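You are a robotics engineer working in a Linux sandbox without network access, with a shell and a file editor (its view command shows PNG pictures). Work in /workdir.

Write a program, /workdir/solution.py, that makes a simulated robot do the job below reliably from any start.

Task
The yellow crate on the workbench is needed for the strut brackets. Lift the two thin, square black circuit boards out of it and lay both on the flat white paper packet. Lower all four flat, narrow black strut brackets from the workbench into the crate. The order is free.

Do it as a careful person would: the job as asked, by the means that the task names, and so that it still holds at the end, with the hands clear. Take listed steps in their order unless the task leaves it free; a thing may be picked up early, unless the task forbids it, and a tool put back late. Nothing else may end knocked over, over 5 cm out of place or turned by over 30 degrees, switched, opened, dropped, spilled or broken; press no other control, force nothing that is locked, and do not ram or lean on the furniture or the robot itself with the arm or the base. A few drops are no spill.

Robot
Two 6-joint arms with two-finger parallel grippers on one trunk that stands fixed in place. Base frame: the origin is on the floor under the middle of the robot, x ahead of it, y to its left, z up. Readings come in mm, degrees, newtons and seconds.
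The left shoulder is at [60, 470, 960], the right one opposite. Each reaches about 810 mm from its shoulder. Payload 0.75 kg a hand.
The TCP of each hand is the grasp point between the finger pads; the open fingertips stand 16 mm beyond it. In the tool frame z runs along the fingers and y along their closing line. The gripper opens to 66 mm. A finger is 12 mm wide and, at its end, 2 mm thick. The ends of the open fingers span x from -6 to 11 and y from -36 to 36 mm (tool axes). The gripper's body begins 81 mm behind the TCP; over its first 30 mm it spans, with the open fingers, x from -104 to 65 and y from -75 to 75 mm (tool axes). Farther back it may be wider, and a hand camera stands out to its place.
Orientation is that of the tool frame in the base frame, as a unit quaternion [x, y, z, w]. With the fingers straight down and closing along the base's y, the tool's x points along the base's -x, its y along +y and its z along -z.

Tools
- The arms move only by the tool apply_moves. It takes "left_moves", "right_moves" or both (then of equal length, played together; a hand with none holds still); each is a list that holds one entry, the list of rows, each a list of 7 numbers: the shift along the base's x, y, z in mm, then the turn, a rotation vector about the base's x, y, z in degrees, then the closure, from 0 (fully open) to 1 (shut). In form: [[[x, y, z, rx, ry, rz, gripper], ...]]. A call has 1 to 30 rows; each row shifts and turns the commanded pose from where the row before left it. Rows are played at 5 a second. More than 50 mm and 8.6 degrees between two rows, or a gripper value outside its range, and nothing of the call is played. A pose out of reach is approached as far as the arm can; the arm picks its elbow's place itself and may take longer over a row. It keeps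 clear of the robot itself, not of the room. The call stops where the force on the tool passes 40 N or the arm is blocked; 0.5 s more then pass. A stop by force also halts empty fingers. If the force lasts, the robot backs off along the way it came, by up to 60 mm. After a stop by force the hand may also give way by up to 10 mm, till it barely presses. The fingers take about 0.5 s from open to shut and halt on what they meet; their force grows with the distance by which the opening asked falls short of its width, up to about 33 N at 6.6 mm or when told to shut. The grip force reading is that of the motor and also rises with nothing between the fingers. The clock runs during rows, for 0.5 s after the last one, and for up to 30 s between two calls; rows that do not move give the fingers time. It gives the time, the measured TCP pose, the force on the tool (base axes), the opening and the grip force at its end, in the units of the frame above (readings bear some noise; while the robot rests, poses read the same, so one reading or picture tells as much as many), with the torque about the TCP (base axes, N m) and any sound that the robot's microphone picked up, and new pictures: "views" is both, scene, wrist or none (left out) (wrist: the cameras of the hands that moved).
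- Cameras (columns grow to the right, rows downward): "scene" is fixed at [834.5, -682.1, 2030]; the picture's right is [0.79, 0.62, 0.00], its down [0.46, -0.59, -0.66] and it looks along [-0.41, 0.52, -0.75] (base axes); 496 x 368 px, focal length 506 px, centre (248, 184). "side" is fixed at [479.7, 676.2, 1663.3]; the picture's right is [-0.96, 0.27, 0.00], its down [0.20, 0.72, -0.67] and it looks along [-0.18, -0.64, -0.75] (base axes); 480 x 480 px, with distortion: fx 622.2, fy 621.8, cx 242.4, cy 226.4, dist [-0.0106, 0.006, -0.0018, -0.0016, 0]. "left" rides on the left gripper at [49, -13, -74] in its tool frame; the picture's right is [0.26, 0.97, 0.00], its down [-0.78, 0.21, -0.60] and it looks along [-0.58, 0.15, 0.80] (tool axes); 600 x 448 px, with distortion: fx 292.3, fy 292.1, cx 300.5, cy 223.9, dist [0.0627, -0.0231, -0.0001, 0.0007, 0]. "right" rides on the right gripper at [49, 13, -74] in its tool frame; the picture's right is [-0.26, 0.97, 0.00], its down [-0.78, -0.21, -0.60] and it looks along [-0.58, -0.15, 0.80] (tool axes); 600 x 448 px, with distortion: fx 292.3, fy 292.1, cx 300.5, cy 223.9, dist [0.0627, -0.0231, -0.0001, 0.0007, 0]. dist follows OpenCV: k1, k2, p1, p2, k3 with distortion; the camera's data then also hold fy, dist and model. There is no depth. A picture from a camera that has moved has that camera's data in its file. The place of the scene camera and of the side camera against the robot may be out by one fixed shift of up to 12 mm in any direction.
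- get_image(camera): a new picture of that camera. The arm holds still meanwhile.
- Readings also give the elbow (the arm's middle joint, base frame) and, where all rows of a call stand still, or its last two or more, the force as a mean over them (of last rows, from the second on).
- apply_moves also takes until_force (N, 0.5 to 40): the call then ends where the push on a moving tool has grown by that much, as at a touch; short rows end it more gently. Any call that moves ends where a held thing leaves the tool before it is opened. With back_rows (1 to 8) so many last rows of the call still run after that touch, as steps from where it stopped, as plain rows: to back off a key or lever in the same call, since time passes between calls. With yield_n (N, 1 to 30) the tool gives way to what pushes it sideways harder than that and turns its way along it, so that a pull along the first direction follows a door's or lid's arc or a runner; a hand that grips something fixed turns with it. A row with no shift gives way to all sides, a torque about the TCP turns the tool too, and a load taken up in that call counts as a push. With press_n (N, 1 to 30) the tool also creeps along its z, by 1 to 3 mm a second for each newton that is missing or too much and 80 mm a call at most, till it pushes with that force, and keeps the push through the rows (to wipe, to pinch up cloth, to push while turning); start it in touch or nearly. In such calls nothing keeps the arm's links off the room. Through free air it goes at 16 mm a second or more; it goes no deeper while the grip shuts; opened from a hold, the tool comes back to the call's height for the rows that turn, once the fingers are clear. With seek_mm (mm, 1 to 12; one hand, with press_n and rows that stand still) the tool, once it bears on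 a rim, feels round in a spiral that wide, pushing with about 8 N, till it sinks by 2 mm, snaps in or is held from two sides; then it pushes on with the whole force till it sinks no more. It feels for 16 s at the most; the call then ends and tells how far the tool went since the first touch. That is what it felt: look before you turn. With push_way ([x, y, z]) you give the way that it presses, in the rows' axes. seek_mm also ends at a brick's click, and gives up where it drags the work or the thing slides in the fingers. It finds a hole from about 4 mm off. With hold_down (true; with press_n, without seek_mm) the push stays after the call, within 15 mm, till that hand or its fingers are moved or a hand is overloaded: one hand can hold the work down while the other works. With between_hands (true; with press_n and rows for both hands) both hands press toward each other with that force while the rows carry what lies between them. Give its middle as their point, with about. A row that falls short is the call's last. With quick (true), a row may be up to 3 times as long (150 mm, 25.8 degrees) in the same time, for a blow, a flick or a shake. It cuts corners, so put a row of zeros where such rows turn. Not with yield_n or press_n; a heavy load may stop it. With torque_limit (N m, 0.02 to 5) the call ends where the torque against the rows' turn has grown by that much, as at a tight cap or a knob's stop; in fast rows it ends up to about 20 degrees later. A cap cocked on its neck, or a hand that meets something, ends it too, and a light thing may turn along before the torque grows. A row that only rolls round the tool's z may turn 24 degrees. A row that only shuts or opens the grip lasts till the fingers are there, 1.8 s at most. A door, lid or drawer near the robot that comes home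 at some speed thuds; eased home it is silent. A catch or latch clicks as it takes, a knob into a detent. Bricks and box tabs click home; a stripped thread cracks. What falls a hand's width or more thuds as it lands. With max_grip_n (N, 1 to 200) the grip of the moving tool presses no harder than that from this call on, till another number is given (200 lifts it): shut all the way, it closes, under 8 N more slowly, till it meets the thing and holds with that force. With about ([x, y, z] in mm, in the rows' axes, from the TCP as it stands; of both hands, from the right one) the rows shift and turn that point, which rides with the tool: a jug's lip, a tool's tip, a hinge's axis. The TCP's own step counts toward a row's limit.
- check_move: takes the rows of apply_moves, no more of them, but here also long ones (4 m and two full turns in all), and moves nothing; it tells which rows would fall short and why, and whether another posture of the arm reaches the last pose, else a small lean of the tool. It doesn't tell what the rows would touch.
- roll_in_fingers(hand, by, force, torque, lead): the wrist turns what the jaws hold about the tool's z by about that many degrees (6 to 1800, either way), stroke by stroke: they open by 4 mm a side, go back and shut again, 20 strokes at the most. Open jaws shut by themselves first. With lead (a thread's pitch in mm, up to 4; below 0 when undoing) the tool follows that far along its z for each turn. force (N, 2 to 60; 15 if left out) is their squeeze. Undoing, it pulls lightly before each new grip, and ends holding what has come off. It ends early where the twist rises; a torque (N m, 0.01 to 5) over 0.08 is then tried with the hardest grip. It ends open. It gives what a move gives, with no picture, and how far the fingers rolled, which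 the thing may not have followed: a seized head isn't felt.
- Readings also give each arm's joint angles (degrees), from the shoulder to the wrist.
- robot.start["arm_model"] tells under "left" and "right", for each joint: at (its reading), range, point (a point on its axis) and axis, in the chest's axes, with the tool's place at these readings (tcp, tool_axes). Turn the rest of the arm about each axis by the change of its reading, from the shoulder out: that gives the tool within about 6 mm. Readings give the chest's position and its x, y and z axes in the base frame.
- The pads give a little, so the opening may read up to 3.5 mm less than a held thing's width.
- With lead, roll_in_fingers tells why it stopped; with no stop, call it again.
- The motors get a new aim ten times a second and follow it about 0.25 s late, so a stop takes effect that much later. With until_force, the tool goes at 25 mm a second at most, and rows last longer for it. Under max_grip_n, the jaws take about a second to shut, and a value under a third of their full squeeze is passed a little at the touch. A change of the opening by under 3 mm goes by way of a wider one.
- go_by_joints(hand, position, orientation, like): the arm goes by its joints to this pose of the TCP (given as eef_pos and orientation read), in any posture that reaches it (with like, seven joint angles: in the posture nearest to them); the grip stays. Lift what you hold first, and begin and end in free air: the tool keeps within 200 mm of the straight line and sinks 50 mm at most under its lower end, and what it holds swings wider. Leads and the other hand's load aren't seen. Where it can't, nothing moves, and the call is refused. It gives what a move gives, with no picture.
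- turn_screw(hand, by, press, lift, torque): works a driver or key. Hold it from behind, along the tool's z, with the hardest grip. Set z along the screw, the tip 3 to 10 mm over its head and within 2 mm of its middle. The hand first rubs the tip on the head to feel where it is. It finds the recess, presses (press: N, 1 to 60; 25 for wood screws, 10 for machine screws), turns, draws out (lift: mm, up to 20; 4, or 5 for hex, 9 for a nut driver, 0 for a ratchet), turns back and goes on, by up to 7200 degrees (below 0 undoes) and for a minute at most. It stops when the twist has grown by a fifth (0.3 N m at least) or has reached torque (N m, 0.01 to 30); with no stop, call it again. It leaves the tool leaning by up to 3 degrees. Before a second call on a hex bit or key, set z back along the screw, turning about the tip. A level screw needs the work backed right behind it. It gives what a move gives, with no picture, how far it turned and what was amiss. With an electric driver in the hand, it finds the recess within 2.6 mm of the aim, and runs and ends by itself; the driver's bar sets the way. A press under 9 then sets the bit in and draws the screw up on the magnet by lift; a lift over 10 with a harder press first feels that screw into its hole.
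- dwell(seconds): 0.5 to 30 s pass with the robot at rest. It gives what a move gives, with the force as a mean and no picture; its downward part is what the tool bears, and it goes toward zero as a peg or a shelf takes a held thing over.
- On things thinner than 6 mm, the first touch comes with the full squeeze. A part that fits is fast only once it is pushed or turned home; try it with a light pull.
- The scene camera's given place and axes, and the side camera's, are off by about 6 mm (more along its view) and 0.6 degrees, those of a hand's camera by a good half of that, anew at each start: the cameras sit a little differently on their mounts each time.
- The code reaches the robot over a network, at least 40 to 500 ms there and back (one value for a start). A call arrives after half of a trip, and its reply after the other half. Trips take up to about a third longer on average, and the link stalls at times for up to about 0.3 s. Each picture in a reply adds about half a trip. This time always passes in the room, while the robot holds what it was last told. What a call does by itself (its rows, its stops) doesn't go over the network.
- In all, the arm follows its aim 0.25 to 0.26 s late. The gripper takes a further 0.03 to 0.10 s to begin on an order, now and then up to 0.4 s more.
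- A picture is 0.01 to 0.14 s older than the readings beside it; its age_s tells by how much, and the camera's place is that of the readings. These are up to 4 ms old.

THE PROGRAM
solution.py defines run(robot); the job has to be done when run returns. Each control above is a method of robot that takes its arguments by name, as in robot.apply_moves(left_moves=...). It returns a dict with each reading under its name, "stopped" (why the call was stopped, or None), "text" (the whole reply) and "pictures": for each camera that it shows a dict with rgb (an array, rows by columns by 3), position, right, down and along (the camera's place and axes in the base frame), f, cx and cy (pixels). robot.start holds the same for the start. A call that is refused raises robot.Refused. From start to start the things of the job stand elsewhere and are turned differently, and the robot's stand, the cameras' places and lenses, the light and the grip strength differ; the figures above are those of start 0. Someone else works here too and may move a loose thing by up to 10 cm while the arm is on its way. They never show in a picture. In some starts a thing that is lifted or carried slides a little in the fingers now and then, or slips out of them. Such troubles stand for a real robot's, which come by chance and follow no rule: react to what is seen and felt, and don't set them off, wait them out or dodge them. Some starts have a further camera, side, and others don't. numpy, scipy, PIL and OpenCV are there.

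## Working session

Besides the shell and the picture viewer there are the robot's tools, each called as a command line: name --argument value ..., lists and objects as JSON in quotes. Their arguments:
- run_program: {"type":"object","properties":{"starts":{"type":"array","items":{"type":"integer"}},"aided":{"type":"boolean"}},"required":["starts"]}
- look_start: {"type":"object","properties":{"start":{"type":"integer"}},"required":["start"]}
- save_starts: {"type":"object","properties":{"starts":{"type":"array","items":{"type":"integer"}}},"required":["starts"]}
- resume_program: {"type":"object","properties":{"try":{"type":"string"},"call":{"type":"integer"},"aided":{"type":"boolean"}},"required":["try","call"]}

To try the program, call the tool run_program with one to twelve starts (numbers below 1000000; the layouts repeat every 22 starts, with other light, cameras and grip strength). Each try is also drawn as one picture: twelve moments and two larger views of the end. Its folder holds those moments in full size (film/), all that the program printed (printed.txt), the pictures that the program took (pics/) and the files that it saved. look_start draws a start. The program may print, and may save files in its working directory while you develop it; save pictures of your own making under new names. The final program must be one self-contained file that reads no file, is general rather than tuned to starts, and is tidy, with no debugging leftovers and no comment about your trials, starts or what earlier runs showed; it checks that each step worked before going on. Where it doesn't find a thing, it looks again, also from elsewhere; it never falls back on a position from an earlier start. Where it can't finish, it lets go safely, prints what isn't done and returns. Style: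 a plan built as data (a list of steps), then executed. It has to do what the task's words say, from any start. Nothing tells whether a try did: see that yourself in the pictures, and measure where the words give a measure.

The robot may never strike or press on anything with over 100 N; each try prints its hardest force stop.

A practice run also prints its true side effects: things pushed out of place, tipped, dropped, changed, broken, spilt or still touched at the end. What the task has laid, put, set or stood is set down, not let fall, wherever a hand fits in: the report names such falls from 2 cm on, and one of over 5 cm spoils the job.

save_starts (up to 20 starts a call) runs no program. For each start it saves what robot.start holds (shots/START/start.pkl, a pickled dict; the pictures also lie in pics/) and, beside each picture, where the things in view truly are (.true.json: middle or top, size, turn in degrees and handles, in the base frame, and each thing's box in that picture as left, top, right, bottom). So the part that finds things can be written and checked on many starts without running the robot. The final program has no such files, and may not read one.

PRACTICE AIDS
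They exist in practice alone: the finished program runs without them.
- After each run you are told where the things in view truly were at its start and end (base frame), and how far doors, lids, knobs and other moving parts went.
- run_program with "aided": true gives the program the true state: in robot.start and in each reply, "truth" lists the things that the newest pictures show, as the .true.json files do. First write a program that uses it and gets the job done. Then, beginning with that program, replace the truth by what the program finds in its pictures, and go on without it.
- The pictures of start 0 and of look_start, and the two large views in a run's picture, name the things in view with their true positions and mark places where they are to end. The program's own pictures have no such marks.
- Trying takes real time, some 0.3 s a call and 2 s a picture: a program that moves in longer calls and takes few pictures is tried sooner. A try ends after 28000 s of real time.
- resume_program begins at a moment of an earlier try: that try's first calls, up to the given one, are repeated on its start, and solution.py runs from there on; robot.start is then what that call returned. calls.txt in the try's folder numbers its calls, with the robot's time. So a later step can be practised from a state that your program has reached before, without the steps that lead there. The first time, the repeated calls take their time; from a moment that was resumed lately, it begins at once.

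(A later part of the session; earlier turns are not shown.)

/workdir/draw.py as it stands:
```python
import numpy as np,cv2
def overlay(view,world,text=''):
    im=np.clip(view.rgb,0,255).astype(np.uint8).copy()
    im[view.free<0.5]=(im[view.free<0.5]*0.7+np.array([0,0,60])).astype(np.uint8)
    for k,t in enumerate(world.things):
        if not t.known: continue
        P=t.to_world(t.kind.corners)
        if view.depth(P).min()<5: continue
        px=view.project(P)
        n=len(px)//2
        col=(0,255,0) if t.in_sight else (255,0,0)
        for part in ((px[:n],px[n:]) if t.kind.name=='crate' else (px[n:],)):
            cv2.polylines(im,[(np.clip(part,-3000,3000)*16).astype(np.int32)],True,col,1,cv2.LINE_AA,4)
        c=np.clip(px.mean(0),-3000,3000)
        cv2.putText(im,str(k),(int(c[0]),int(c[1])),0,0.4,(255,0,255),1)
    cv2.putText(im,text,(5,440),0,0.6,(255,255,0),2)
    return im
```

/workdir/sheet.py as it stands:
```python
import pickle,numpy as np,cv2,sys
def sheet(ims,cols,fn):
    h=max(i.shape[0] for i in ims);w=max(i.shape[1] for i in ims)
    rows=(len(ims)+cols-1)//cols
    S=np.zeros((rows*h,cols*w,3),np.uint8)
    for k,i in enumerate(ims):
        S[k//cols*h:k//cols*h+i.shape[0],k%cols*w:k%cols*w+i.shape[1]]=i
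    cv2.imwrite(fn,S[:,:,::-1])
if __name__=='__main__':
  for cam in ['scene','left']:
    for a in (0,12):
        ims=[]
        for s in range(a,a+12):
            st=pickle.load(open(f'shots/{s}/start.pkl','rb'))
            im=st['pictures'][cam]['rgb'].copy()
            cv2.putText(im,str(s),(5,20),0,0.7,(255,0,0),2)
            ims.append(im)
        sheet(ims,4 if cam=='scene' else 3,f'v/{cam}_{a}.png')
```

```bash
cd /workdir && cat src/c_arm.py
```

```text
# --------------------------------------------------------------------------------------- arm

class Load(NamedTuple):
    """A held part, with the middle of its underside and its axes in the hand's frame."""
    thing: Thing
    middle: np.ndarray
    axes: np.ndarray

    @property
    def corners(self):
        return self.thing.kind.corners @ self.axes.T + self.middle

    def distance(self, points):
        local = (points - self.middle) @ self.axes
        return np.maximum((np.abs(local[..., :2]) - self.thing.kind.half).max(axis=-1), -local[..., 2])


class Arm:
    """One arm: its kinematics, its soft joints and its hand camera."""

    # A moving joint trails its command by about this much; the shoulder also sags.
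    FRICTION = np.array([0.14, 1.1, 0.35, 0.1, 0.12, 0.1])
    SAG = np.array([0.0, -0.22, -0.3, 0.0, 0.05, 0.0])
    FULL_STRETCH = 6.0       # stay this far short of the straight arm

    def __init__(self, robot, side, world):
        self.robot, self.side, self.world = robot, side, world
        self.slot = world.arm_slots[side]
        start = robot.start
        model = start["arm_model"][side]
        real = [k for k, axis in enumerate(model["axis"]) if any(axis)]
        chest = np.array(start["chest position"])
        self.model_joints = np.array(model["at"])[real]
        self.limits = np.array(model["range"])[real]
        self.pivots = np.array(model["point"])[real] + chest
        self.spindles = np.array(model["axis"])[real]
        self.spindles /= np.linalg.norm(self.spindles, axis=1, keepdims=True)
        self.model_axes = Rotation.from_matrix(np.array(model["tool_axes"]).T).as_matrix()
        self.model_tip = np.array(model["tcp"]) + chest + self.model_axes @ TIP
        self.shoulder, elbow, wrist = self.pivots[[1, 2, 4]]
        self.upper_arm = np.linalg.norm(elbow - self.shoulder)
        self.forearm = np.linalg.norm(wrist - elbow)
        self.hand_length = np.linalg.norm(self.model_tip - wrist)
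        self.longest = self.upper_arm + self.forearm - self.FULL_STRETCH

        self.joints = self.model_joints
        self.read(start)
        self.friction, self.sag, self.lead = self.FRICTION.copy(), self.SAG.copy(), self.SAG.copy()
        self.command = self.tool_at(self.joints + self.lead)
        self.closure = 1 - self.opening / FULL_OPENING
        self.load = None
        self.start_pose = self.pose
        self.rest_pose = np.array([self.shoulder[0] + 240, self.shoulder[1], BENCH_Z + 240, 0, 0, 0])
        tip, axes = self.chain(self.joints)[:2]
        camera = View(start["pictures"][side])
        self.eye, self.eye_axes = (camera.eye - tip) @ axes, axes.T @ camera.axes
        self.eye_checked = False
        self.joints_at_look = self.joints
        world.trust_position(self.slot, self.error_effect()[:3])

    # ---- kinematics

    def chain(self, joints):
        """Fingertip, tool axes, Jacobian and joint places for joint angles."""
        turns = turn(self.spindles * (joints - self.model_joints)[:, None])
        rotation, shift, spindles, pivots = np.eye(3), np.zeros(3), [], []
        for spindle, pivot, step in zip(self.spindles, self.pivots, turns):
            spindles.append(rotation @ spindle)
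            pivots.append(rotation @ pivot + shift)
            shift, rotation = shift + rotation @ (pivot - step @ pivot), rotation @ step
        tip, spindles, pivots = rotation @ self.model_tip + shift, np.array(spindles), np.array(pivots)
        jacobian = np.vstack([np.radians(np.cross(spindles, tip - pivots)).T, spindles.T])
        return tip, rotation @ self.model_axes, jacobian, pivots

    def tool_at(self, joints):
        tip, axes = self.chain(joints)[:2]
        return tip - axes @ TIP, axes

    def solve(self, tip, axes, joints, shoulder=None):
        """Joint angles for a fingertip place and tool axes. With the shoulder's angle given,
        the axes give way."""
        weights, joints = np.array([1, 1, 1, 0.3, 0.3, 0.3]), joints.copy()
        joints[1] = joints[1] if shoulder is None else shoulder
        for _ in range(60):
            at, turned, jacobian, _ = self.chain(joints)
            error = np.r_[tip - at, turn_of(axes @ turned.T)] * weights
            jacobian = jacobian * weights[:, None] * [1, shoulder is None, 1, 1, 1, 1]
            step = np.linalg.solve(jacobian.T @ jacobian + 1e-3 * np.eye(6), jacobian.T @ error)
            joints += step * min(1, 10 / (np.abs(step).max() + 1e-9))
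            if np.abs(step).max() < 0.005:
                break
        return joints

    def hand(self):
        """Where the fingertips really are, and the tool's axes."""
        error = self.world.mean[self.slot]
        tip, axes = self.chain(self.joints + error[:6])[:2]
        return tip + UP * error[6] + error[7:10], turn(error[10:]) @ axes

    def error_effect(self):
        """How the hand shifts and turns with each part of the arm's error."""
        jacobian = self.chain(self.joints + self.world.mean[self.slot][:6])[2]
        return np.c_[jacobian, np.r_[UP, 0, 0, 0], np.eye(6)]

    def bearing(self, xy):
        offset = np.asarray(xy)[..., :2] - self.shoulder[:2]
        return np.degrees(np.arctan2(offset[..., 1], offset[..., 0]))

    @property
    def pose(self):
        tip, axes = self.hand()
        yaw, pitch, roll = Rotation.from_matrix(axes @ FINGERS_DOWN).as_euler("ZYX", degrees=True)
        return np.r_[tip, self.bearing(tip) + wrap(yaw - self.bearing(tip)), -pitch, roll]

    def posture(self, poses):
        """For hand poses: the wrist's distance from the shoulder, and the bend of the wrist."""
        fingers = axes_of(poses)[..., 2]
        wrist = poses[..., :3] - self.hand_length * fingers
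        span = wrist - self.shoulder
        stretch = np.linalg.norm(span, axis=-1)
        cosine = (self.forearm ** 2 + stretch ** 2 - self.upper_arm ** 2) / (2 * self.forearm * stretch)
        rise = np.arcsin(span[..., 2] / stretch) - np.arccos(np.clip(cosine, -1, 1))
        outward = (heading(self.bearing(wrist)) * fingers[..., :2]).sum(axis=-1)
        return stretch, np.degrees(np.arccos(np.cos(rise) * outward + np.sin(rise) * fingers[..., 2]))

    def strain(self, poses):
        """A cost that grows as hand poses near the arm's limits; over 10 they are out of reach."""
        stretch, bend = self.posture(poses)
        twist = np.abs(poses[..., 3] - self.bearing(poses))
        return sum(np.maximum(excess, 0) ** 2 for excess in (
            (stretch - self.longest + 35) / 20, (stretch - self.longest + 7) / 2,
            (bend - self.limits[4, 1] + 12) / 2, (twist - 145) / 4))

    def joints_for(self, pose, near, shoulder=None):
        """The joint readings that put the hand at a pose, tilted outward if it must be."""
        error = self.world.mean[self.slot]
        tip, axes = pose[:3], axes_of(pose)
        across = np.r_[heading(self.bearing(tip) - 90), 0]
        for _ in range(200):
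            if np.linalg.norm(tip - self.hand_length * axes[:, 2] - self.shoulder) < self.longest + 1:
                break
            axes = turn(0.25 * across) @ axes
        else:
            raise Setback("a place is out of the arm's reach")
        joints = self.solve(tip - UP * error[6] - error[7:10], turn(-error[10:]) @ axes,
                            near + error[:6], shoulder and shoulder + error[1]) - error[:6]
        return np.clip(joints, self.limits[:, 0] + 2, self.limits[:, 1] - 2)

    # ---- motion

    def read(self, reply):
        self.axes = Rotation.from_quat(reply[self.side + "_orientation"]).as_matrix()
        self.tcp = np.array(reply[self.side + "_eef_pos"])
        near = np.delete(reply[self.side + "_joint angles"], 2)
        self.joints = self.solve(self.tcp + self.axes @ TIP, self.axes, near)
        self.opening = reply[self.side + "_opening"]

    def send(self, aims, rest=1):
        """Play rows through commanded joint angles; raise if the robot cuts them short."""
        rows = []
        for aim in aims:
            tcp, axes = self.tool_at(aim)
            step = np.r_[tcp - self.command[0], turn_of(axes @ self.command[1].T)]
            parts = int(max(np.linalg.norm(step[:3]) / 45, np.linalg.norm(step[3:]) / 8)) + 1
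            rows += [[*(step / parts).tolist(), self.closure]] * parts
            self.command = tcp, axes
        rows += [[0.0] * 6 + [self.closure]] * rest
        for first in range(0, len(rows), 30):
            reply = self.robot.apply_moves(**{self.side + "_moves": [rows[first:first + 30]]},
                                           views="none")
            self.read(reply)
            if reply["stopped"] or "out of reach" in reply["text"]:
                self.command, self.lead = (self.tcp, self.axes), np.zeros(6)
                raise Setback(reply["stopped"] or "a place is out of the arm's reach")
        if aims:
            self.lead = aims[-1] - self.joints

    def move(self, *poses, step=20.0, shoulder=None, in_free_air=True):
        """Go along straight lines through hand poses, ending with the shoulder's angle if one is
        given. Each joint's command leads by the friction that the joint has to overcome."""
        way, here = [], self.pose
        for pose in poses:
            change = pose - here
            count = int(max(np.linalg.norm(change[:3]) / step, np.linalg.norm(change[3:]) / 6)) + 1
            way += [here + change * (k + 1) / count for k in range(count)]
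            here = pose
        joints, moved_from, direction, aims = self.joints, self.joints.copy(), np.zeros(6), []
        for pose in way:
            joints = self.joints_for(pose, joints, shoulder if pose is way[-1] else None)
            moving = np.abs(joints - moved_from) > 0.08
            direction[moving] = np.sign(joints - moved_from)[moving]
            moved_from[moving] = joints[moving]
            resting = np.r_[self.lead[0], self.sag[1], self.lead[2:]]
            aims.append(joints + np.where(direction, self.sag + direction * self.friction, resting))
        self.send(aims)
        if in_free_air:
            missed = np.clip(joints - self.joints, -1, 1)
            self.sag += 0.65 * missed * np.abs(direction)
            self.friction = np.clip(self.friction + 0.2 * missed * direction, 0, 2 * self.FRICTION)

    def settle(self, pose, height):
        """Bring the hand exactly over a pose, with the shoulder where it will be in that pose:
        its friction is too coarse for the last millimetres, which the other joints make."""
        for _ in range(5):
            shoulder = self.joints_for(pose, self.joints)[1]
            if abs(shoulder - self.joints[1]) < 0.5:
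                offset = self.pose - raised(pose, height)
                along, across = offset[:2] @ turn(UP * pose[3])[:2, :2]
                if abs(along) < 2.5 and abs(across) < 1 and abs(offset[2]) < 4 and abs(offset[3]) < 2:
                    return
                shoulder = self.joints[1]
            self.move(raised(pose, height), shoulder=shoulder)

    def touch_down(self, pose):
        """Lower the settled hand to a pose, and on, until it stays behind; then stop pressing.
        Return how high over that pose it touched."""
        first = self.pose[2] - pose[2] - 4
        for height in (*np.arange(first, 2, -4), *np.arange(0, -16, -2.5)):
            self.move(raised(pose, height), shoulder=self.joints[1], in_free_air=False)
            if self.pose[2] - pose[2] > height + 3.5:
                self.send([self.joints + self.sag], rest=0)
                return self.pose[2] - pose[2]
        raise Setback("the hand met nothing where it should touch")

    def set_opening(self, opening, rest=3):
        self.closure = float(np.clip(1 - opening / FULL_OPENING, 0, 1))
        self.send([], rest)

    def take(self, thing):
        """Note that the closed fingers hold a part, which they have centred and lined up."""
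        tip, axes = self.hand()
        yaw = self.pose[3] + wrap(thing.place[2] - self.pose[3] + 45, 360) // 90 * 90
        middle = (np.r_[thing.xy, thing.base] - tip) @ axes * [1, 0, 1]
        self.load = Load(thing, middle, axes.T @ turn(UP * yaw))
        thing.known = False

    def load_place(self):
        """The place (x, y, yaw) over which the held part is."""
        tip, axes = self.hand()
        along = axes @ self.load.axes[:, 0]
        return np.r_[(tip + axes @ self.load.middle)[:2], np.degrees(np.arctan2(along[1], along[0]))]

    # ---- sight

    def place_camera(self, view):
        tip, axes = self.hand()
        view.eye, view.axes = tip + axes @ self.eye, axes @ self.eye_axes

    def look(self):
        """Take a picture with the hand camera and update the world from it."""
        view = View(self.robot.get_image(camera=self.side)["pictures"][self.side])
        view.eye, view.axes = self.eye, self.eye_axes
        if not self.eye_checked and not self.load:
            eye = view.eye_from_fingertips(self.opening)
            if eye is not None:
                self.eye, self.eye_checked = eye, True
            view.eye = self.eye
        for side in (-1, 1):
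            view.blank_out(finger_hull(side, self.opening, 1.5 if self.eye_checked else 6, 72))
        if self.load:
            slack = np.array([[x, y, 0] for x in (-10, 10) for y in (-4, 4)])
            view.blank_out((self.load.corners[:, None] + slack).reshape(-1, 3))
        self.world.let_drift(self.slot, np.linalg.norm(self.joints - self.joints_at_look))
        self.joints_at_look = self.joints
        self.place_camera(view)
        self.world.observe(view, self)
        return view

    def blank_out_in(self, view):
        """Hide this arm in the view of a fixed camera."""
        tip, axes, _, pivots = self.chain(self.joints)
        cube = np.array([[x, y, z] for x in (-1, 1) for y in (-1, 1) for z in (-1, 1)])
        bodies = [finger_hull(side, self.opening, 12) @ axes.T + tip for side in (-1, 1)]
        bodies += [np.where(cube < 0, np.subtract(low, 12), np.add(high, 12)) @ axes.T + tip
                   for low, high in HAND_BOXES]
        bodies += [np.concatenate([pivots[a] + 40 * cube, pivots[b] + 40 * cube])
                   for a, b in ((1, 2), (2, 4), (4, 5))]
        for body in bodies:
            if view.depth(body).min() > 20:
                view.blank_out(body)
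```

```bash
cd /workdir && cat src/d_plan.py src/e_job.py src/z_debug.py mk.py
```

```text
# ---------------------------------------------------------------------------------- planning

TRAVEL_Z = RIM_Z + 25        # the fingertips' height between places
FEASIBLE = 16.0              # the highest cost of a pose that is still gone to
RELEASE = 7.0                # how far the jaws open to let a part go


@dataclass
class Aim:
    """A hand pose that belongs to a thing, and follows it as its estimate gets better."""
    anchor: Thing
    anchor_place: np.ndarray
    planned: np.ndarray
    opening: float
    cost: float

    @property
    def pose(self):
        x, y, yaw = carried(self.planned[[0, 1, 3]], self.anchor_place, self.anchor.place)
        return np.r_[x, y, self.planned[2], yaw, self.planned[4:]]

    @property
    def stale(self):
        return (not self.anchor.known or not self.anchor.world.crate.known
                or np.linalg.norm(self.anchor.place - self.anchor_place) > 10)


def minimise(cost, low, high):
    """Sample ever more narrowly round the best parameters so far; return them and their cost."""
    random = np.random.default_rng(0)
    best, spread = (low + high) / 2, (high - low) / 3
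    for _ in range(7):
        trials = np.clip(best + random.normal(size=(90, len(best))) * spread, low, high)
        trials[0] = best
        costs = cost(trials)
        best, spread = trials[costs.argmin()], spread * 0.65
    return best, costs.min()


class Planner:
    """Chooses hand poses that the arm reaches with ease and that keep clear of things."""

    def __init__(self, arm):
        self.arm, self.world = arm, arm.world

    def crowding(self, poses, opening, ignore=None):
        """A cost for hand poses that bring the hand or its load near the crate or a part."""
        axes, load, cost = axes_of(poses), self.arm.load, np.zeros(len(poses))
        for thing in (self.world.crate, *self.world.parts):
            kind = thing.kind
            near = thing.margin(poses).max() > (-130 if kind is CRATE else -50)
            if thing is ignore or not thing.known or not near:
                continue
            points = at_heights(along_outline(kind.outline, 6), kind.height)
            if kind is CRATE:
                inside = along_outline(kind.outline * CRATE_INSIDE / kind.half, 6)
                points = np.r_[points, at_heights(inside, kind.height), at_heights(inside[::2], 35, 8)]
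            local = (thing.to_world(points) - poses[:, None, :3]) @ axes
            gap = hand_distance(local, opening)
            gap = (np.minimum(gap, load.distance(local)) if load else gap).min(axis=1)
            toll = (np.maximum(6.5 - gap, 0) / 2) ** 2
            cost += 4 * np.tanh(toll / 16) if thing.heaped else toll
        return cost

    def aim_near(self, anchor, spot, yaw, freedom, opening, ground, judge=None, ignore=None):
        """The best pose in which the hand, or its load, touches the ground near a spot.
        Freedom tells how far it may stray: along and across the yaw, in yaw, and in roll."""
        yaw = self.arm.bearing(spot) + wrap(yaw - self.arm.bearing(spot))
        lowest = np.array([[x, y * opening / 2, 0] for x in (-4.8, 4.8) for y in (-1, 1)])
        lowest = np.r_[lowest, self.arm.load.corners] if self.arm.load else lowest

        def poses_of(trials):
            along, across, skew, roll, lean = trials.T
            xy = spot + along[:, None] * heading(yaw) + across[:, None] * heading(yaw + 90)
            poses = np.c_[xy, np.zeros(len(xy)), yaw + skew, lean, roll]
            poses[:, 2] = ground - (axes_of(poses)[:, 2] @ lowest.T).min(axis=1)
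            return poses

        def cost(trials):
            poses = poses_of(trials)
            return (((trials[:, :4] / freedom) ** 2).sum(axis=1) + ((poses[:, 4] - 8) / 14) ** 2
                    + ((poses[:, 3] - self.arm.bearing(spot)) / 100) ** 2 + self.arm.strain(poses)
                    + self.crowding(poses, opening, ignore) + (judge(poses) if judge else 0))

        best, least = minimise(cost, np.r_[np.negative(freedom), -14], np.r_[freedom, 36])
        return Aim(anchor, anchor.place.copy(), poses_of(best[None])[0], opening, least)

    def grasps(self, part):
        kind = part.kind
        freedom, step = ((9, 1.5, 5, 1.5), 90) if kind is BOARD else ((12, 2, 10, 6), 180)
        return [self.aim_near(part, part.xy, part.place[2] + quarter, freedom,
                              kind.width + 2 * kind.play, part.base, ignore=part)
                for quarter in range(0, 360, step)]

    def set_downs(self, target):
        """Poses that lay the held part on the packet or on the crate's floor, level if possible."""
        load = self.arm.load
        slots = [(-30, 0), (30, 0)] if target.kind is PACKET else grid([-30, 30], [-22, 22]).reshape(-1, 2)

        def judge(poses):
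            axes = axes_of(poses)
            corners = poses[:, None, :3] + load.corners @ axes.transpose(0, 2, 1)
            tilt = np.degrees(np.arccos(np.clip(axes[:, 2] @ load.axes[:, 2], -1, 1)))
            overhang = np.maximum(11 - target.margin(corners).min(axis=1), 0)
            askew = np.sin(np.radians(poses[:, 3] - target.place[2])) ** 2
            return (tilt / 12) ** 2 + ((overhang / 3) ** 2 if target.kind is PACKET else 3 * askew)

        aims = []
        for slot in slots:
            spot = target.to_world(np.r_[slot, 0])[:2]
            yaws = target.place[2] + np.arange(0, 360, 90)
            aims += [self.aim_near(target, spot, yaw, (20, 22 if target.kind is CRATE else 16, 45, 9), self.arm.opening + RELEASE,
                                   self.world.ground(spot), judge)
                     for yaw in yaws if abs(wrap(yaw - self.arm.bearing(spot))) < 100]
        return aims

    def wall_grips(self):
        """Poses that straddle the rim of the crate's long wall on the arm's side."""
        crate = self.world.crate
        side = np.sign(crate.to_local(self.arm.shoulder)[1])
        spot = crate.to_world(np.array([0, side * (CRATE.half[1] - 1.5), 0]))[:2]
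        return [self.aim_near(crate, spot, crate.place[2] + half, (35, 0.1, 0.1, 0.1), 26, RIM_Z - 16,
                              ignore=crate) for half in (0, 180)]

    def way_up(self, pose, opening, ignore=None):
        """Poses from a low one up to the height of travel: straight up, unless the arm's reach
        makes the hand lean more and draw back."""
        changes = np.stack(np.meshgrid([0, 3, 6, 10, 15], [0, -3, 3], [0, 1.5, 3, 5]), axis=-1)
        back, aside, tilt = changes.reshape(-1, 3).T
        bearing, way = self.arm.bearing(pose), [pose]
        outward = heading(bearing - pose[3])
        while way[-1][2] < TRAVEL_Z - 1:
            rise = min(14, TRAVEL_Z - way[-1][2])
            shift = -back[:, None] * heading(bearing) + aside[:, None] * heading(bearing + 90)
            poses = raised(way[-1], rise) + np.c_[shift * (len(way) > 1), 0 * tilt, 0 * tilt,
                                                  tilt[:, None] * outward]
            cost = (back / 12) ** 2 + (aside / 5) ** 2 + (tilt / 5) ** 2 + self.arm.strain(poses)
            way.append(poses[(cost + self.crowding(poses, opening, ignore)).argmin()])
        return way

    def lookout(self, xy, height, swing=0.0):
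        """A pose from which the hand camera sees a point on the bench, steeply and past the fingers."""
        yaw, point = self.arm.bearing(xy) + swing, np.r_[xy, BENCH_Z]

        def poses_of(trials):
            level = np.ones(len(trials))
            return np.c_[xy + trials[:, :2], level * (BENCH_Z + height), level * yaw, trials[:, 2], 0 * level]

        def cost(trials):
            poses = poses_of(trials)
            axes = axes_of(poses)
            ray = point - poses[:, :3] - axes @ self.arm.eye
            ray /= np.linalg.norm(ray, axis=1, keepdims=True)
            astray = (ray[:, None] @ axes)[:, 0] - [-0.31, -self.arm.eye[1] / 200, 0.95]
            return (((astray / 0.07) ** 2).sum(axis=1) + ((ray[:, :2] / 0.3) ** 2).sum(axis=1)
                    + ((poses[:, 4] - 5) / 15) ** 2 + self.arm.strain(poses))

        best = minimise(cost, np.array([-250, -250, -5]), np.array([250, 250, 40]))[0]
        return poses_of(best[None])[0]

# --------------------------------------------------------------------------------------- job

LOOK_HEIGHT, HOVER = 42.0, 13.0      # heights over an aim at which the hand halts on its way down


class Job:
    """The actions that the plan is made of."""

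    def __init__(self, robot):
        self.robot, self.world = robot, World()
        self.arms = [Arm(robot, side, self.world) for side in ("left", "right")]
        self.arm = self.planner = None
        self.crate_shift = 0.0
        self.reviewed = False

    # ---- getting about

    def rise(self, ignore=None):
        arm = self.arm
        if arm.pose[2] < TRAVEL_Z - 12:
            arm.move(*self.planner.way_up(arm.pose, arm.opening, ignore)[1:], step=15)

    def travel(self, pose):
        self.rise()
        self.arm.move(pose, step=30)

    def descend(self, aim, height):
        arm = self.arm
        way = self.planner.way_up(aim.pose, aim.opening, None if arm.load else aim.anchor)
        arm.move(*[pose for pose in way[::-1] if aim.pose[2] + height < pose[2] < arm.pose[2] + 7],
                 step=10)

    def approach(self, things, aims_at):
        """Bring the hand to just over the best aim at some things, checking by eye on the way."""
        arm, crate = self.arm, self.world.crate
        for attempt in range(5):
            thing = self.find(things)[0]
            if attempt or arm.load or thing.lies_on(crate, -5):
                self.look_at(crate.xy if thing.lies_on(crate, -5) else thing.xy, 135)
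            self.find([crate])
            aim = min((aim for thing in self.find(things) for aim in aims_at(thing)), key=lambda aim: aim.cost)
            if aim.cost > FEASIBLE:
                raise Setback(f"the hand has no room at the {aim.anchor.kind.name}")
            self.travel(self.planner.way_up(aim.pose, aim.opening, None if arm.load else aim.anchor)[-1])
            if not arm.load:
                arm.set_opening(aim.opening)
            arm.look()
            if aim.stale:
                continue
            self.descend(aim, LOOK_HEIGHT - 1)
            arm.look()
            if aim.stale:
                continue
            self.descend(aim, HOVER + 7)
            arm.settle(aim.pose, HOVER)
            if not arm.load:
                arm.look()
                aim.anchor.known = aim.anchor.in_sight
                if aim.stale:
                    continue
                arm.settle(aim.pose, HOVER)
            return aim
        raise Setback(f"the {things[0].kind.name} keeps turning up elsewhere")

    # ---- finding things

    def scan_room(self):
        """Find roughly, with the fixed cameras, the things whose places are not known."""
        world = self.world
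        for camera in ("side", "scene"):
            if camera in self.robot.start["pictures"]:
                view = View(self.robot.get_image(camera=camera)["pictures"][camera])
                for arm in self.arms:
                    arm.blank_out_in(view)
                world.discover(view, CRATE, np.array([450.0, 0.0]), 600)
                for kind in KINDS[1:] if world.crate.known else ():
                    world.discover(view, kind, world.crate.xy, 420 if kind is PACKET else 320,
                                   self.arm and self.arm.load and self.arm.load.thing)

    def look_at(self, xy, height=150.0, swing=0.0):
        self.travel(self.planner.lookout(xy, height, swing))
        if not self.arm.load and self.arm.opening < FULL_OPENING - 3:
            self.arm.set_opening(FULL_OPENING)
        self.arm.look()

    def find(self, things):
        """Those of some things whose places are known; if none is, look round until one is."""
        world = self.world
        last = things[0].xy
        near = [(last, 140, 0), (world.crate.xy, 130, 0), (world.crate.xy, 130, -45),
                (world.crate.xy, 130, 45), (last, 200, -30), (last, 200, 30)]
        around = [(last + 120 * heading(angle), 180, 0) for angle in range(0, 360, 60)]
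        for lookout in [*near, None, *around]:
            if any(thing.known for thing in things):
                break
            if lookout:
                self.look_at(*lookout)
            else:
                self.travel(self.arm.rest_pose)
                self.scan_room()
        found = [thing for thing in things if thing.known]
        if not found:
            raise Setback(f"no {things[0].kind.name} is to be seen")
        return found

    def choose_arm(self):
        """See where the work is, take the arm nearer to it, and move the other one away."""
        world = self.world
        self.scan_room()
        if not (world.crate.known and world.packet.known):
            for arm in self.arms:
                arm.move(arm.rest_pose, step=30)
            self.scan_room()
        if not world.crate.known:
            raise Setback("the crate is not to be seen")
        places = np.array([thing.xy for thing in world.things if thing.known])
        nearer, farther = sorted(self.arms, key=lambda arm: np.linalg.norm(
            places - arm.shoulder[:2], axis=1).max())
        if np.linalg.norm(farther.pose[:2] - farther.rest_pose[:2]) > 50:
            farther.move(farther.rest_pose, step=30)
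        self.arm, self.planner = nearer, Planner(nearer)

    def survey(self):
        """Look the work over with the hand camera, which also shows the arm's own error."""
        world = self.world
        crate = world.crate.xy
        beside = world.packet.xy if world.packet.known else crate + [150, 0]
        for thing in world.things:
            if not thing.known:
                world.mean[thing.slot][:2] = crate if thing.kind is BOARD else (crate + beside) / 2
            thing.known = False
        brackets = np.mean([bracket.xy for bracket in world.all(BRACKET)], axis=0)
        self.look_at(brackets, 170, -20)
        self.look_at(brackets, 110, 25)
        self.look_at(beside, 130, 0)
        self.look_at(crate, 140, -25)
        self.find([world.crate])
        self.find([world.packet])
        if not self.arm.eye_checked:
            raise Setback("the hand camera has not seen its fingertips clearly")

    # ---- handling

    def pick(self, parts):
        arm = self.arm
        aim = self.approach(parts, self.planner.grasps)
        part = aim.anchor
        if arm.touch_down(aim.pose) > 4:
            raise Setback(f"a finger came down on something beside the {part.kind.name}")
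        arm.set_opening(0, rest=4)
        if abs(arm.opening + 2 - part.kind.width) > 5:
            arm.set_opening(aim.opening)
            raise Setback(f"the fingers missed the {part.kind.name}")
        arm.take(part)
        self.rise()

    def set_down(self, target):
        arm = self.arm
        aim = self.approach([target], self.planner.set_downs)
        part = arm.load.thing
        arm.touch_down(aim.pose)
        self.world.put(part, arm.load_place())
        arm.load = None
        arm.set_opening(aim.opening)
        self.rise(part)
        arm.look()

    def waiting(self, kind, target):
        return [part for part in self.world.all(kind) if not part.lies_on(target, -5)]

    def transfer(self, kind, target):
        """Bring one more part of a kind to its target."""
        if not self.arm.load:
            self.find([target])
            self.pick(self.waiting(kind, target))
        self.set_down(target)

    def recover(self):
        """After a setback: note a part that has left the fingers, and get the hand clear."""
        arm = self.arm
        if arm and arm.load:
            arm.send([], rest=3)
            if abs(arm.opening + 2 - arm.load.thing.kind.width) > 5:
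                self.world.mean[arm.load.thing.slot] = arm.load_place()
                arm.load = None
        if arm:
            self.rise()

    def withdraw(self):
        self.travel(self.arm.start_pose)


class Step(NamedTuple):
    name: str
    action: Callable
    is_done: Callable
    attempts: int = 3


def make_plan(job):
    world = job.world

    def transfers(kind, target, words):
        return [Step(words.format(number), lambda: job.transfer(kind, target),
                     lambda number=number: len(job.waiting(kind, target)) <= kind.count - number, 6)
                for number in range(1, kind.count + 1)]

    return [
        Step("find the work and choose an arm", job.choose_arm, lambda: job.arm is not None),
        Step("look the work over", job.survey,
             lambda: job.arm.eye_checked and world.crate.known and world.packet.known),
        *transfers(BOARD, world.packet, "lay board {} on the packet"),
        *transfers(BRACKET, world.crate, "lower bracket {} into the crate"),
        Step("withdraw the hand", job.withdraw, lambda: job.arm.pose[2] > 1120),
    ]


def carry_out(step, job):
    for _ in range(step.attempts):
        if step.is_done():
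            return True
        try:
            step.action()
        except (Setback, job.robot.Refused) as setback:
            print(f"{step.name}: {setback}")
            try:
                job.recover()
            except (Setback, job.robot.Refused) as setback:
                print(f"{step.name}: {setback}")
    return step.is_done()


def run(robot):
    job = Job(robot)
    for step in make_plan(job):
        if not carry_out(step, job):
            print("Not done:", step.name)
            return
    print("Done.")


# ================= development tail
import sys, time, pickle, traceback
sys.path.insert(0, '/workdir')
from draw import overlay
np.set_printoptions(precision=1, suppress=True, linewidth=220)
NAMES = {'yellow crate': CRATE, 'white packet': PACKET, 'square sensor board': BOARD, 'strut bracket': BRACKET}
DBG = dict(n=0, t=0.0, calls=0, log=[])
def _wrap(cls, name, after):
    f = getattr(cls, name)
    def g(self, *a, **k):
        r = f(self, *a, **k)
        after(self, r, *a, **k)
        return r
    setattr(cls, name, g)
def P(*a): print('[%d %.0fs]' % (DBG['calls'], DBG['t']), *a)
def off(arm, pose):
    o = arm.pose - pose
    return np.r_[o[:2] @ turn(UP * pose[3])[:2, :2], o[2], wrap(o[3:])]
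_observe = World.observe
def observe(self, view, arm):
    DBG.setdefault('looks', []).append(dict(call=DBG['calls'], mean=self.mean.copy(), spread=self.spread.copy(), known=[t.known for t in self.things],
        joints=arm.joints, opening=arm.opening, eye=arm.eye, side=arm.side, load=arm.load and (self.things.index(arm.load.thing), arm.load.middle, arm.load.axes)))
    _observe(self, view, arm)
World.observe = observe
def _read(self, r, reply):
    DBG['t'] = reply['time_s']; self.reply = reply
_wrap(Arm, 'read', _read)
def _look(self, view):
    DBG['n'] += 1
    cv2.imwrite('o%03d.jpg' % DBG['n'], overlay(view, self.world, str(DBG['n']))[:, :, ::-1])
    P('look', DBG['n'], self.pose.round().astype(int), ''.join('-ks'[t.known + t.in_sight] for t in self.world.things),
      ' '.join('%s%.2f/%.2f' % q for q in DBG.pop('q', [])))
_wrap(Arm, 'look', _look)
def _follow(self, m, view, thing):
    if m: DBG.setdefault('q', []).append((thing.kind.name[:2], m.quality, m.in_view))
_wrap(World, 'follow', _follow)
def _disc(self, found, *a):
    for t in found: P('  discovered', t.kind.name, self.things.index(t), t.place)
_wrap(World, 'discover', _disc)
_wrap(Arm, 'move', lambda self, r, *poses, **k: P('  move', len(poses), poses[-1], 'off', off(self, poses[-1]), 'lead', self.lead[[1, 2, 4]]))
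_wrap(Arm, 'touch_down', lambda self, r, pose, **k: P('  touch', '%.1f' % r, 'off', off(self, pose), 'F', self.reply[self.side + '_wrist_force']))
_wrap(Arm, 'set_opening', lambda self, r, o, **k: P('  opening', '%.1f' % o, self.opening, self.reply[self.side + '_grasp_force']))
_wrap(Job, 'approach', lambda self, aim, *o: P(' aim', aim.anchor.kind.name, self.world.things.index(aim.anchor), aim.pose, 'cost %.1f' % aim.cost))
_wrap(Job, 'set_down', lambda self, r, t: P('PLACED', ' '.join('%d,%d,%d' % tuple(t.place) for t in self.world.things)))
class Proxy:
    def __init__(s, robot): s._r = robot
    def __getattr__(s, n):
        v = getattr(s._r, n)
        if n in ('start', 'Refused'): return v
        def f(**k):
            DBG['calls'] += 1
            r = v(**k)
            DBG['log'].append((n, k, r))
            if r.get('stopped') or 'sound' in r: P('  STOP', r.get('stopped'), r.get('sound'))
            return r
        return f
_run = run
def run(robot):
    DBG['log'].append(('start', {}, robot.start))
    t0 = time.time()
    try: _run(Proxy(robot))
    except Exception: traceback.print_exc(file=sys.stdout)
    pickle.dump(DBG['log'], open('log.pkl', 'wb')); pickle.dump(DBG.get('looks'), open('looks.pkl', 'wb'))
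    P('real time %.0f cpu %.0f' % (time.time() - t0, time.process_time()))
import glob,sys
core=''.join(open(f).read() for f in sorted(glob.glob('/workdir/src/[a-y]_*.py')))
core=core.rstrip('\n')+'\n'
open('/workdir/core.py','w').write(core)
if len(sys.argv)>1:
    open('/workdir/solution.py','w').write(core+(open('/workdir/src/'+sys.argv[1]+'.py').read() if sys.argv[1]!='final' else ''))
```

```bash
cd /workdir && ls runs && cat jl.py && cat sh.py && cat tr.py && grep -n "touch\|Setback\|lay board\|lower bracket\|PLACED\|opening" runs/008_start2/printed.txt | cut -c1-200 | head -90
```

```text
003_start2
004_start1
004_start15
004_start4
005_start2
006_start2
007_start2
008_start2
import pickle,numpy as np,sys
from t1 import *
L=pickle.load(open(f'/workdir/runs/{sys.argv[1]}/log.pkl','rb'));side=sys.argv[2]
want=set()
for x in sys.argv[3:]:
    lo,hi=map(int,x.split('-'));want|=set(range(lo,hi+1))
r=R();r.start=L[0][2];w=World();a=Arm(r,side,w)
tcp,ax=a.tcp,a.axes;prev=a.joints;pz=0
np.set_printoptions(precision=2,suppress=True,linewidth=200)
for i,(n,k,rep) in enumerate(L):
    if n!='apply_moves' or side+'_moves' not in k: continue
    for row in k[side+'_moves'][0]: tcp=tcp+row[:3];ax=turn(row[3:6])@ax
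    a.read(rep);q=a.solve(tcp+ax@TIP,ax,a.joints)
    if rep['stopped']: tcp,ax=a.tcp,a.axes
    if i in want: print(i,'lead',(q-a.joints)[[1,2,4]],'moved',(a.joints-prev)[[1,2,4]],'z %.1f cmd %.1f'%(a.tcp[2],tcp[2]),'F',rep[side+'_wrist_force'])
    prev=a.joints
import sys,cv2,glob
from sheet import sheet
d=sys.argv[1];ns=[int(x) for x in sys.argv[2:]]
ims=[cv2.imread(f'runs/{d}/o{n:03d}.jpg')[:,:,::-1] for n in ns]
if len(ims)>4: ims=[cv2.resize(i,(450,336),interpolation=cv2.INTER_AREA) for i in ims]
sheet(ims,3 if len(ims)>4 else 2,'v/s.png')
import pickle,sys,numpy as np
L=pickle.load(open(f'runs/{sys.argv[1]}/log.pkl','rb'))
last=None
for i,(n,k,r) in enumerate(L):
    T=r.get('truth')
    if not T: continue
    s=' '.join('%s(%d,%d,%d,%d t%d)'%(t['name'].split()[-1][:3],*t['centre'],t['yaw'],t['tilt']) for t in sorted(T,key=lambda t:(t['name'],t['centre'])) if any(x in t['name'] for x in sys.argv[2:]))
    if s!=last: print(i,n,s)
    last=s
27:[14 24s]   opening 49.0 48.9 0.0
42:[28 39s]   touch 1.4 off [-0.2  0.2  1.4  0.3  0.3  0.5] F [-2.0, -2.7, -4.7]
43:[29 40s]   opening 0.0 32.3 28.8
44:[30 42s]   opening 49.0 48.9 0.1
45:lay board 1 on the packet: the fingers missed the board
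48:[33 49s]   opening 66.0 65.9 0.0
51:[36 54s]   opening 49.0 48.9 0.1
62:[46 65s]   touch 8.1 off [ 1.4 -0.5  8.1 -0.1  0.   0. ] F [2.5, 2.9, -0.7]
63:lay board 1 on the packet: a finger came down on something beside the board
66:[49 71s]   opening 66.0 65.9 0.1
69:[52 76s]   opening 49.0 48.9 0.0
79:[61 85s]   touch 4.0 off [ 1.4 -0.1  4.  -0.1  0.1 -0.4] F [3.9, 5.4, -1.0]
80:lay board 1 on the packet: a finger came down on something beside the board
83:[64 92s]   opening 66.0 65.9 0.1
86:[67 97s]   opening 49.0 48.9 0.0
97:[77 107s]   touch 7.8 off [ 1.   0.4  7.8 -0.  -0.2 -0.1] F [-8.2, -12.5, -5.6]
98:lay board 1 on the packet: a finger came down on something beside the board
101:[80 114s]   opening 66.0 65.9 0.0
104:[83 119s]   opening 49.0 48.9 0.1
118:[96 132s]   touch 1.8 off [ 0.5 -0.2  1.8 -0.1  0.1  0.3] F [2.2, 3.2, -0.1]
119:[97 133s]   opening 0.0 38.9 28.7
132:[109 149s]   touch 8.8 off [-0.  -0.   8.8  0.3 -0.1 -0.2] F [4.9, 2.7, -0.7]
133:[110 151s]   opening 45.9 46.0 0.1
136:[112 153s] PLACED 392,-21,1 570,-157,-89 561,-190,6 420,-22,0 432,-155,140 476,-186,-127 427,-206,-125 477,-141,-125
138:[114 159s]   opening 66.0 65.9 0.1
141:[117 164s]   opening 49.0 48.9 0.0
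156:[131 178s]   touch 1.8 off [-1.5 -0.8  1.8 -0.   0.1  0.2] F [-4.2, -6.2, -5.7]
157:[132 180s]   opening 0.0 38.9 29.4
175:[149 200s]   touch -2.8 off [ 0.4  0.3 -2.8  0.1  0.4  0.1] F [0.4, 1.5, 0.3]
176:[150 202s]   opening 45.9 45.8 0.2
179:[152 204s] PLACED 392,-19,1 572,-158,-89 563,-190,6 571,-130,13 432,-154,140 476,-185,-127 427,-205,-125 477,-140,-125
181:[154 209s]   opening 28.0 27.7 0.1
195:[167 222s]   touch 1.3 off [-1.1  1.   1.3  0.4  1.3 -0.4] F [-5.3, -3.7, -3.8]
196:[168 224s]   opening 0.0 13.0 28.7
213:[184 245s]   touch -0.6 off [-0.  -1.8 -0.6  0.1  0.7  0.5] F [15.3, 20.7, 7.1]
214:[185 246s]   opening 20.0 19.9 0.1
217:[187 249s] PLACED 393,-22,1 573,-158,-89 563,-190,6 572,-131,13 432,-153,140 476,-185,-127 422,-31,-177 477,-140,-126
219:[189 255s]   opening 28.0 27.9 0.1
231:[200 266s]   touch 3.7 off [ 4.6 -1.2  3.7  0.4  0.8 -0.2] F [-8.6, -5.9, -4.2]
232:[201 268s]   opening 0.0 12.8 29.1
249:[217 288s]   touch -1.3 off [ 1.2 -0.2 -1.3  0.2  0.5  0.3] F [-6.1, -10.5, -5.4]
250:[218 290s]   opening 19.8 19.7 0.1
253:[220 292s] PLACED 393,-22,0 573,-158,-89 565,-192,6 572,-131,14 432,-154,140 367,-10,-175 422,-31,-177 477,-141,-126
255:[222 298s]   opening 28.0 27.7 0.0
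265:[231 307s]   touch 4.4 off [-0.3 -0.4  4.4  0.3 -0.3  0.1] F [0.3, 1.4, -0.5]
266:lower bracket 3 into the crate: a finger came down on something beside the bracket
269:[234 312s]   opening 28.0 27.7 0.0
282:[246 324s]   touch 0.4 off [ 0.4 -0.8  0.4 -0.2  1.2 -0.3] F [11.2, 7.7, 5.0]
283:[247 326s]   opening 0.0 12.8 29.1
302:[265 348s]   touch -4.7 off [-0.6 -0.7 -4.7 -0.1  0.8  0.9] F [10.2, 13.0, 2.4]
303:[266 350s]   opening 19.8 19.7 0.2
306:[268 353s] PLACED 392,-24,2 574,-158,-89 565,-191,6 573,-131,13 433,-153,140 367,-10,-175 422,-31,-177 360,-39,-177
308:[270 358s]   opening 28.0 27.7 0.0
322:[283 371s]   touch 1.7 off [ 0.9  0.8  1.7 -0.   0.   0.8] F [-9.3, -9.0, -3.6]
323:[284 372s]   opening 0.0 12.8 28.6
337:[297 392s]   touch 6.9 off [0.9 0.  6.9 0.2 0.4 0.2] F [9.9, 14.6, 4.8]
338:[298 394s]   opening 19.6 19.7 0.1
341:[300 396s] PLACED 392,-24,2 574,-158,-89 566,-192,6 573,-131,14 425,-31,185 367,-10,-175 422,-31,-177 360,-39,-177
```

```bash
cd /workdir && python3 jl.py 008_start2 right 20-29 41-46 56-61 72-77 90-96 104-109 125-131 142-149 | cut -c1-150
```

```text
20 lead [-1.75 -1.28  0.67] moved [-0.09  0.25 -0.23] z 929.7 cmd 954.0 F [16.0, 25.2, 2.4]
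21 lead [-1.56 -1.58  0.81] moved [-0.66  0.44 -0.29] z 933.9 cmd 957.9 F [17.1, 26.5, 2.9]
23 lead [-0.39 -1.79  0.9 ] moved [-0.11  0.14 -0.45] z 934.3 cmd 947.9 F [-7.6, -11.4, -5.9]
24 lead [-0.49 -1.22  0.53] moved [-0.01  0.43 -0.52] z 932.1 cmd 943.7 F [9.1, 16.3, 4.2]
25 lead [-0.51 -1.72  0.98] moved [ 0.01  1.28 -1.29] z 925.3 cmd 939.7 F [9.9, 17.2, 4.3]
26 lead [-0.38 -1.5   0.71] moved [-0.13  0.75 -0.78] z 922.7 cmd 934.6 F [12.9, 21.3, 7.1]
27 lead [-0.41 -0.99  0.23] moved [-0.09  0.23 -0.29] z 922.5 cmd 932.1 F [12.5, 19.1, 8.4]
28 lead [-0.44 -2.2   1.23] moved [-0.07  0.11 -0.14] z 922.6 cmd 938.9 F [-2.0, -2.7, -4.7]
29 lead [-0.4  -2.07  1.13] moved [-0.04 -0.12  0.1 ] z 923.7 cmd 938.9 F [-0.7, -0.8, -1.0]
41 lead [ 1.44 -2.2   1.07] moved [ 0.95  1.9  -1.96] z 931.4 cmd 929.3 F [1.6, 3.3, 6.8]
42 lead [ 0.34 -2.82  1.32] moved [-0.09  0.19 -0.43] z 931.3 cmd 942.8 F [-1.6, -2.9, -2.4]
44 lead [ 0.13 -1.76  0.87] moved [ 0.12  0.24 -0.46] z 928.9 cmd 936.8 F [6.5, 13.1, 4.9]
45 lead [ 0.27 -1.55  0.58] moved [-0.02  0.34 -0.35] z 927.3 cmd 932.8 F [6.6, 9.7, 4.4]
46 lead [ 0.27 -2.58  1.37] moved [-0.02  0.06 -0.04] z 927.2 cmd 938.2 F [2.5, 2.9, -0.7]
56 lead [ 1.66 -2.76  1.64] moved [ 0.42  1.57 -2.65] z 948.0 cmd 946.8 F [2.0, 1.6, 5.6]
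57 lead [ 1.23 -2.47  1.32] moved [ 1.45  1.02 -1.33] z 929.0 cmd 930.3 F [-6.1, -7.7, 1.7]
59 lead [-0.24 -2.01  1.02] moved [ 0.08  0.33 -0.62] z 926.6 cmd 939.4 F [9.4, 12.8, 2.6]
60 lead [-0.09 -1.82  0.73] moved [-0.07  0.79 -0.84] z 923.2 cmd 933.6 F [9.6, 12.9, 3.6]
61 lead [-0.19 -2.44  1.33] moved [ 0.02 -0.04  0.01] z 923.2 cmd 937.7 F [3.9, 5.4, -1.0]
72 lead [ 0.16 -1.74  0.77] moved [-0.12  2.57 -2.71] z 934.5 cmd 942.0 F [6.2, 11.3, 4.7]
73 lead [ 1.23 -2.67  1.51] moved [ 0.66 -0.39  0.25] z 930.2 cmd 932.5 F [-14.1, -20.5, -4.7]
75 lead [ 0.01 -1.61  0.8 ] moved [-0.04  0.56 -0.5 ] z 927.7 cmd 936.2 F [7.9, 12.4, 3.9]
76 lead [-0.07 -0.96  0.19] moved [ 0.04  0.2  -0.33] z 926.3 cmd 932.2 F [6.1, 10.2, 4.5]
77 lead [-0.16 -1.85  0.85] moved [ 0.13 -0.38  0.35] z 927.1 cmd 938.4 F [-8.2, -12.5, -5.6]
91 lead [-0.25 -1.15  0.67] moved [-0.04  0.68 -0.47] z 930.6 cmd 939.0 F [7.6, 11.3, 4.6]
92 lead [-0.24 -1.33  0.89] moved [-0.04  1.02 -1.13] z 925.7 cmd 935.0 F [6.4, 11.8, 3.4]
93 lead [-0.3  -0.99  0.46] moved [ 0.02  0.51 -0.52] z 922.9 cmd 931.0 F [7.5, 11.7, 4.3]
94 lead [-0.03 -1.34  0.73] moved [-0.25  0.92 -0.92] z 920.5 cmd 927.8 F [10.8, 19.0, 8.8]
95 lead [-0.24 -0.49 -0.09] moved [-0.05  0.1  -0.2 ] z 920.5 cmd 925.3 F [9.9, 16.9, 11.1]
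96 lead [-0.2  -1.65  1.05] moved [-0.09  0.16 -0.17] z 920.5 cmd 931.1 F [2.2, 3.2, -0.1]
105 lead [ 1.14 -1.92  0.94] moved [ 0.85  2.41 -2.17] z 947.7 cmd 947.0 F [3.6, 1.7, 5.6]
106 lead [ 1.17 -2.68  1.48] moved [ 3.49 -4.55  3.59] z 937.1 cmd 940.0 F [-22.8, -13.5, -5.5]
107 lead [-0.21 -1.13  0.32] moved [ 0.05 -0.01  0.06] z 936.6 cmd 945.2 F [12.1, 7.5, 5.3]
108 lead [-0.1  -1.21  0.29] moved [-0.06  0.74 -0.68] z 933.3 cmd 941.2 F [12.7, 7.0, 5.1]
109 lead [-0.19 -2.22  1.17] moved [ 0.03 -0.04  0.06] z 933.2 cmd 947.4 F [4.9, 2.7, -0.7]
126 lead [-0.13 -1.58  0.99] moved [0.06 0.25 0.05] z 932.9 cmd 942.6 F [9.2, 11.7, 3.1]
127 lead [ 0.08 -2.37  1.42] moved [-0.15  1.45 -1.14] z 926.8 cmd 938.6 F [10.9, 15.2, 4.2]
128 lead [-0.13 -1.88  0.92] moved [ 0.06  0.57 -0.61] z 923.2 cmd 934.5 F [10.0, 14.7, 4.3]
129 lead [ 0.05 -1.9   0.9 ] moved [-0.12  0.55 -0.58] z 921.6 cmd 931.1 F [10.4, 15.7, 5.8]
130 lead [ 0.02 -1.37  0.45] moved [-0.09  0.2  -0.32] z 921.4 cmd 928.7 F [9.3, 15.2, 8.1]
131 lead [-0.03 -2.31  1.31] moved [-0.04  0.03  0.19] z 921.6 cmd 934.3 F [-4.2, -6.2, -5.7]
142 lead [ 1.54 -3.52  1.85] moved [ 0.58 -1.04  0.92] z 937.2 cmd 940.9 F [-24.2, -16.6, -5.1]
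143 lead [ 0.21 -1.62  0.67] moved [ 0.02  0.12 -0.24] z 936.5 cmd 943.8 F [5.9, 3.7, 2.7]
144 lead [ 0.36 -1.9   0.79] moved [-0.13  1.   -0.88] z 932.5 cmd 939.8 F [8.7, 6.2, 4.5]
145 lead [ 0.24 -1.91  0.88] moved [-0.02  1.17 -1.26] z 926.7 cmd 935.2 F [11.0, 8.7, 4.2]
146 lead [ 0.21 -2.01  0.8 ] moved [ 0.02  0.63 -0.48] z 923.1 cmd 932.7 F [12.0, 8.6, 4.8]
147 lead [ 0.17 -1.72  0.74] moved [ 0.05  0.17 -0.44] z 921.9 cmd 930.2 F [14.1, 9.5, 7.0]
148 lead [ 0.38 -1.74  0.85] moved [-0.16  0.41 -0.54] z 921.6 cmd 927.7 F [12.5, 7.9, 7.1]
149 lead [ 0.2  -2.81  1.56] moved [ 0.02 -0.05  0.03] z 921.7 cmd 935.6 F [0.4, 1.5, 0.3]
```

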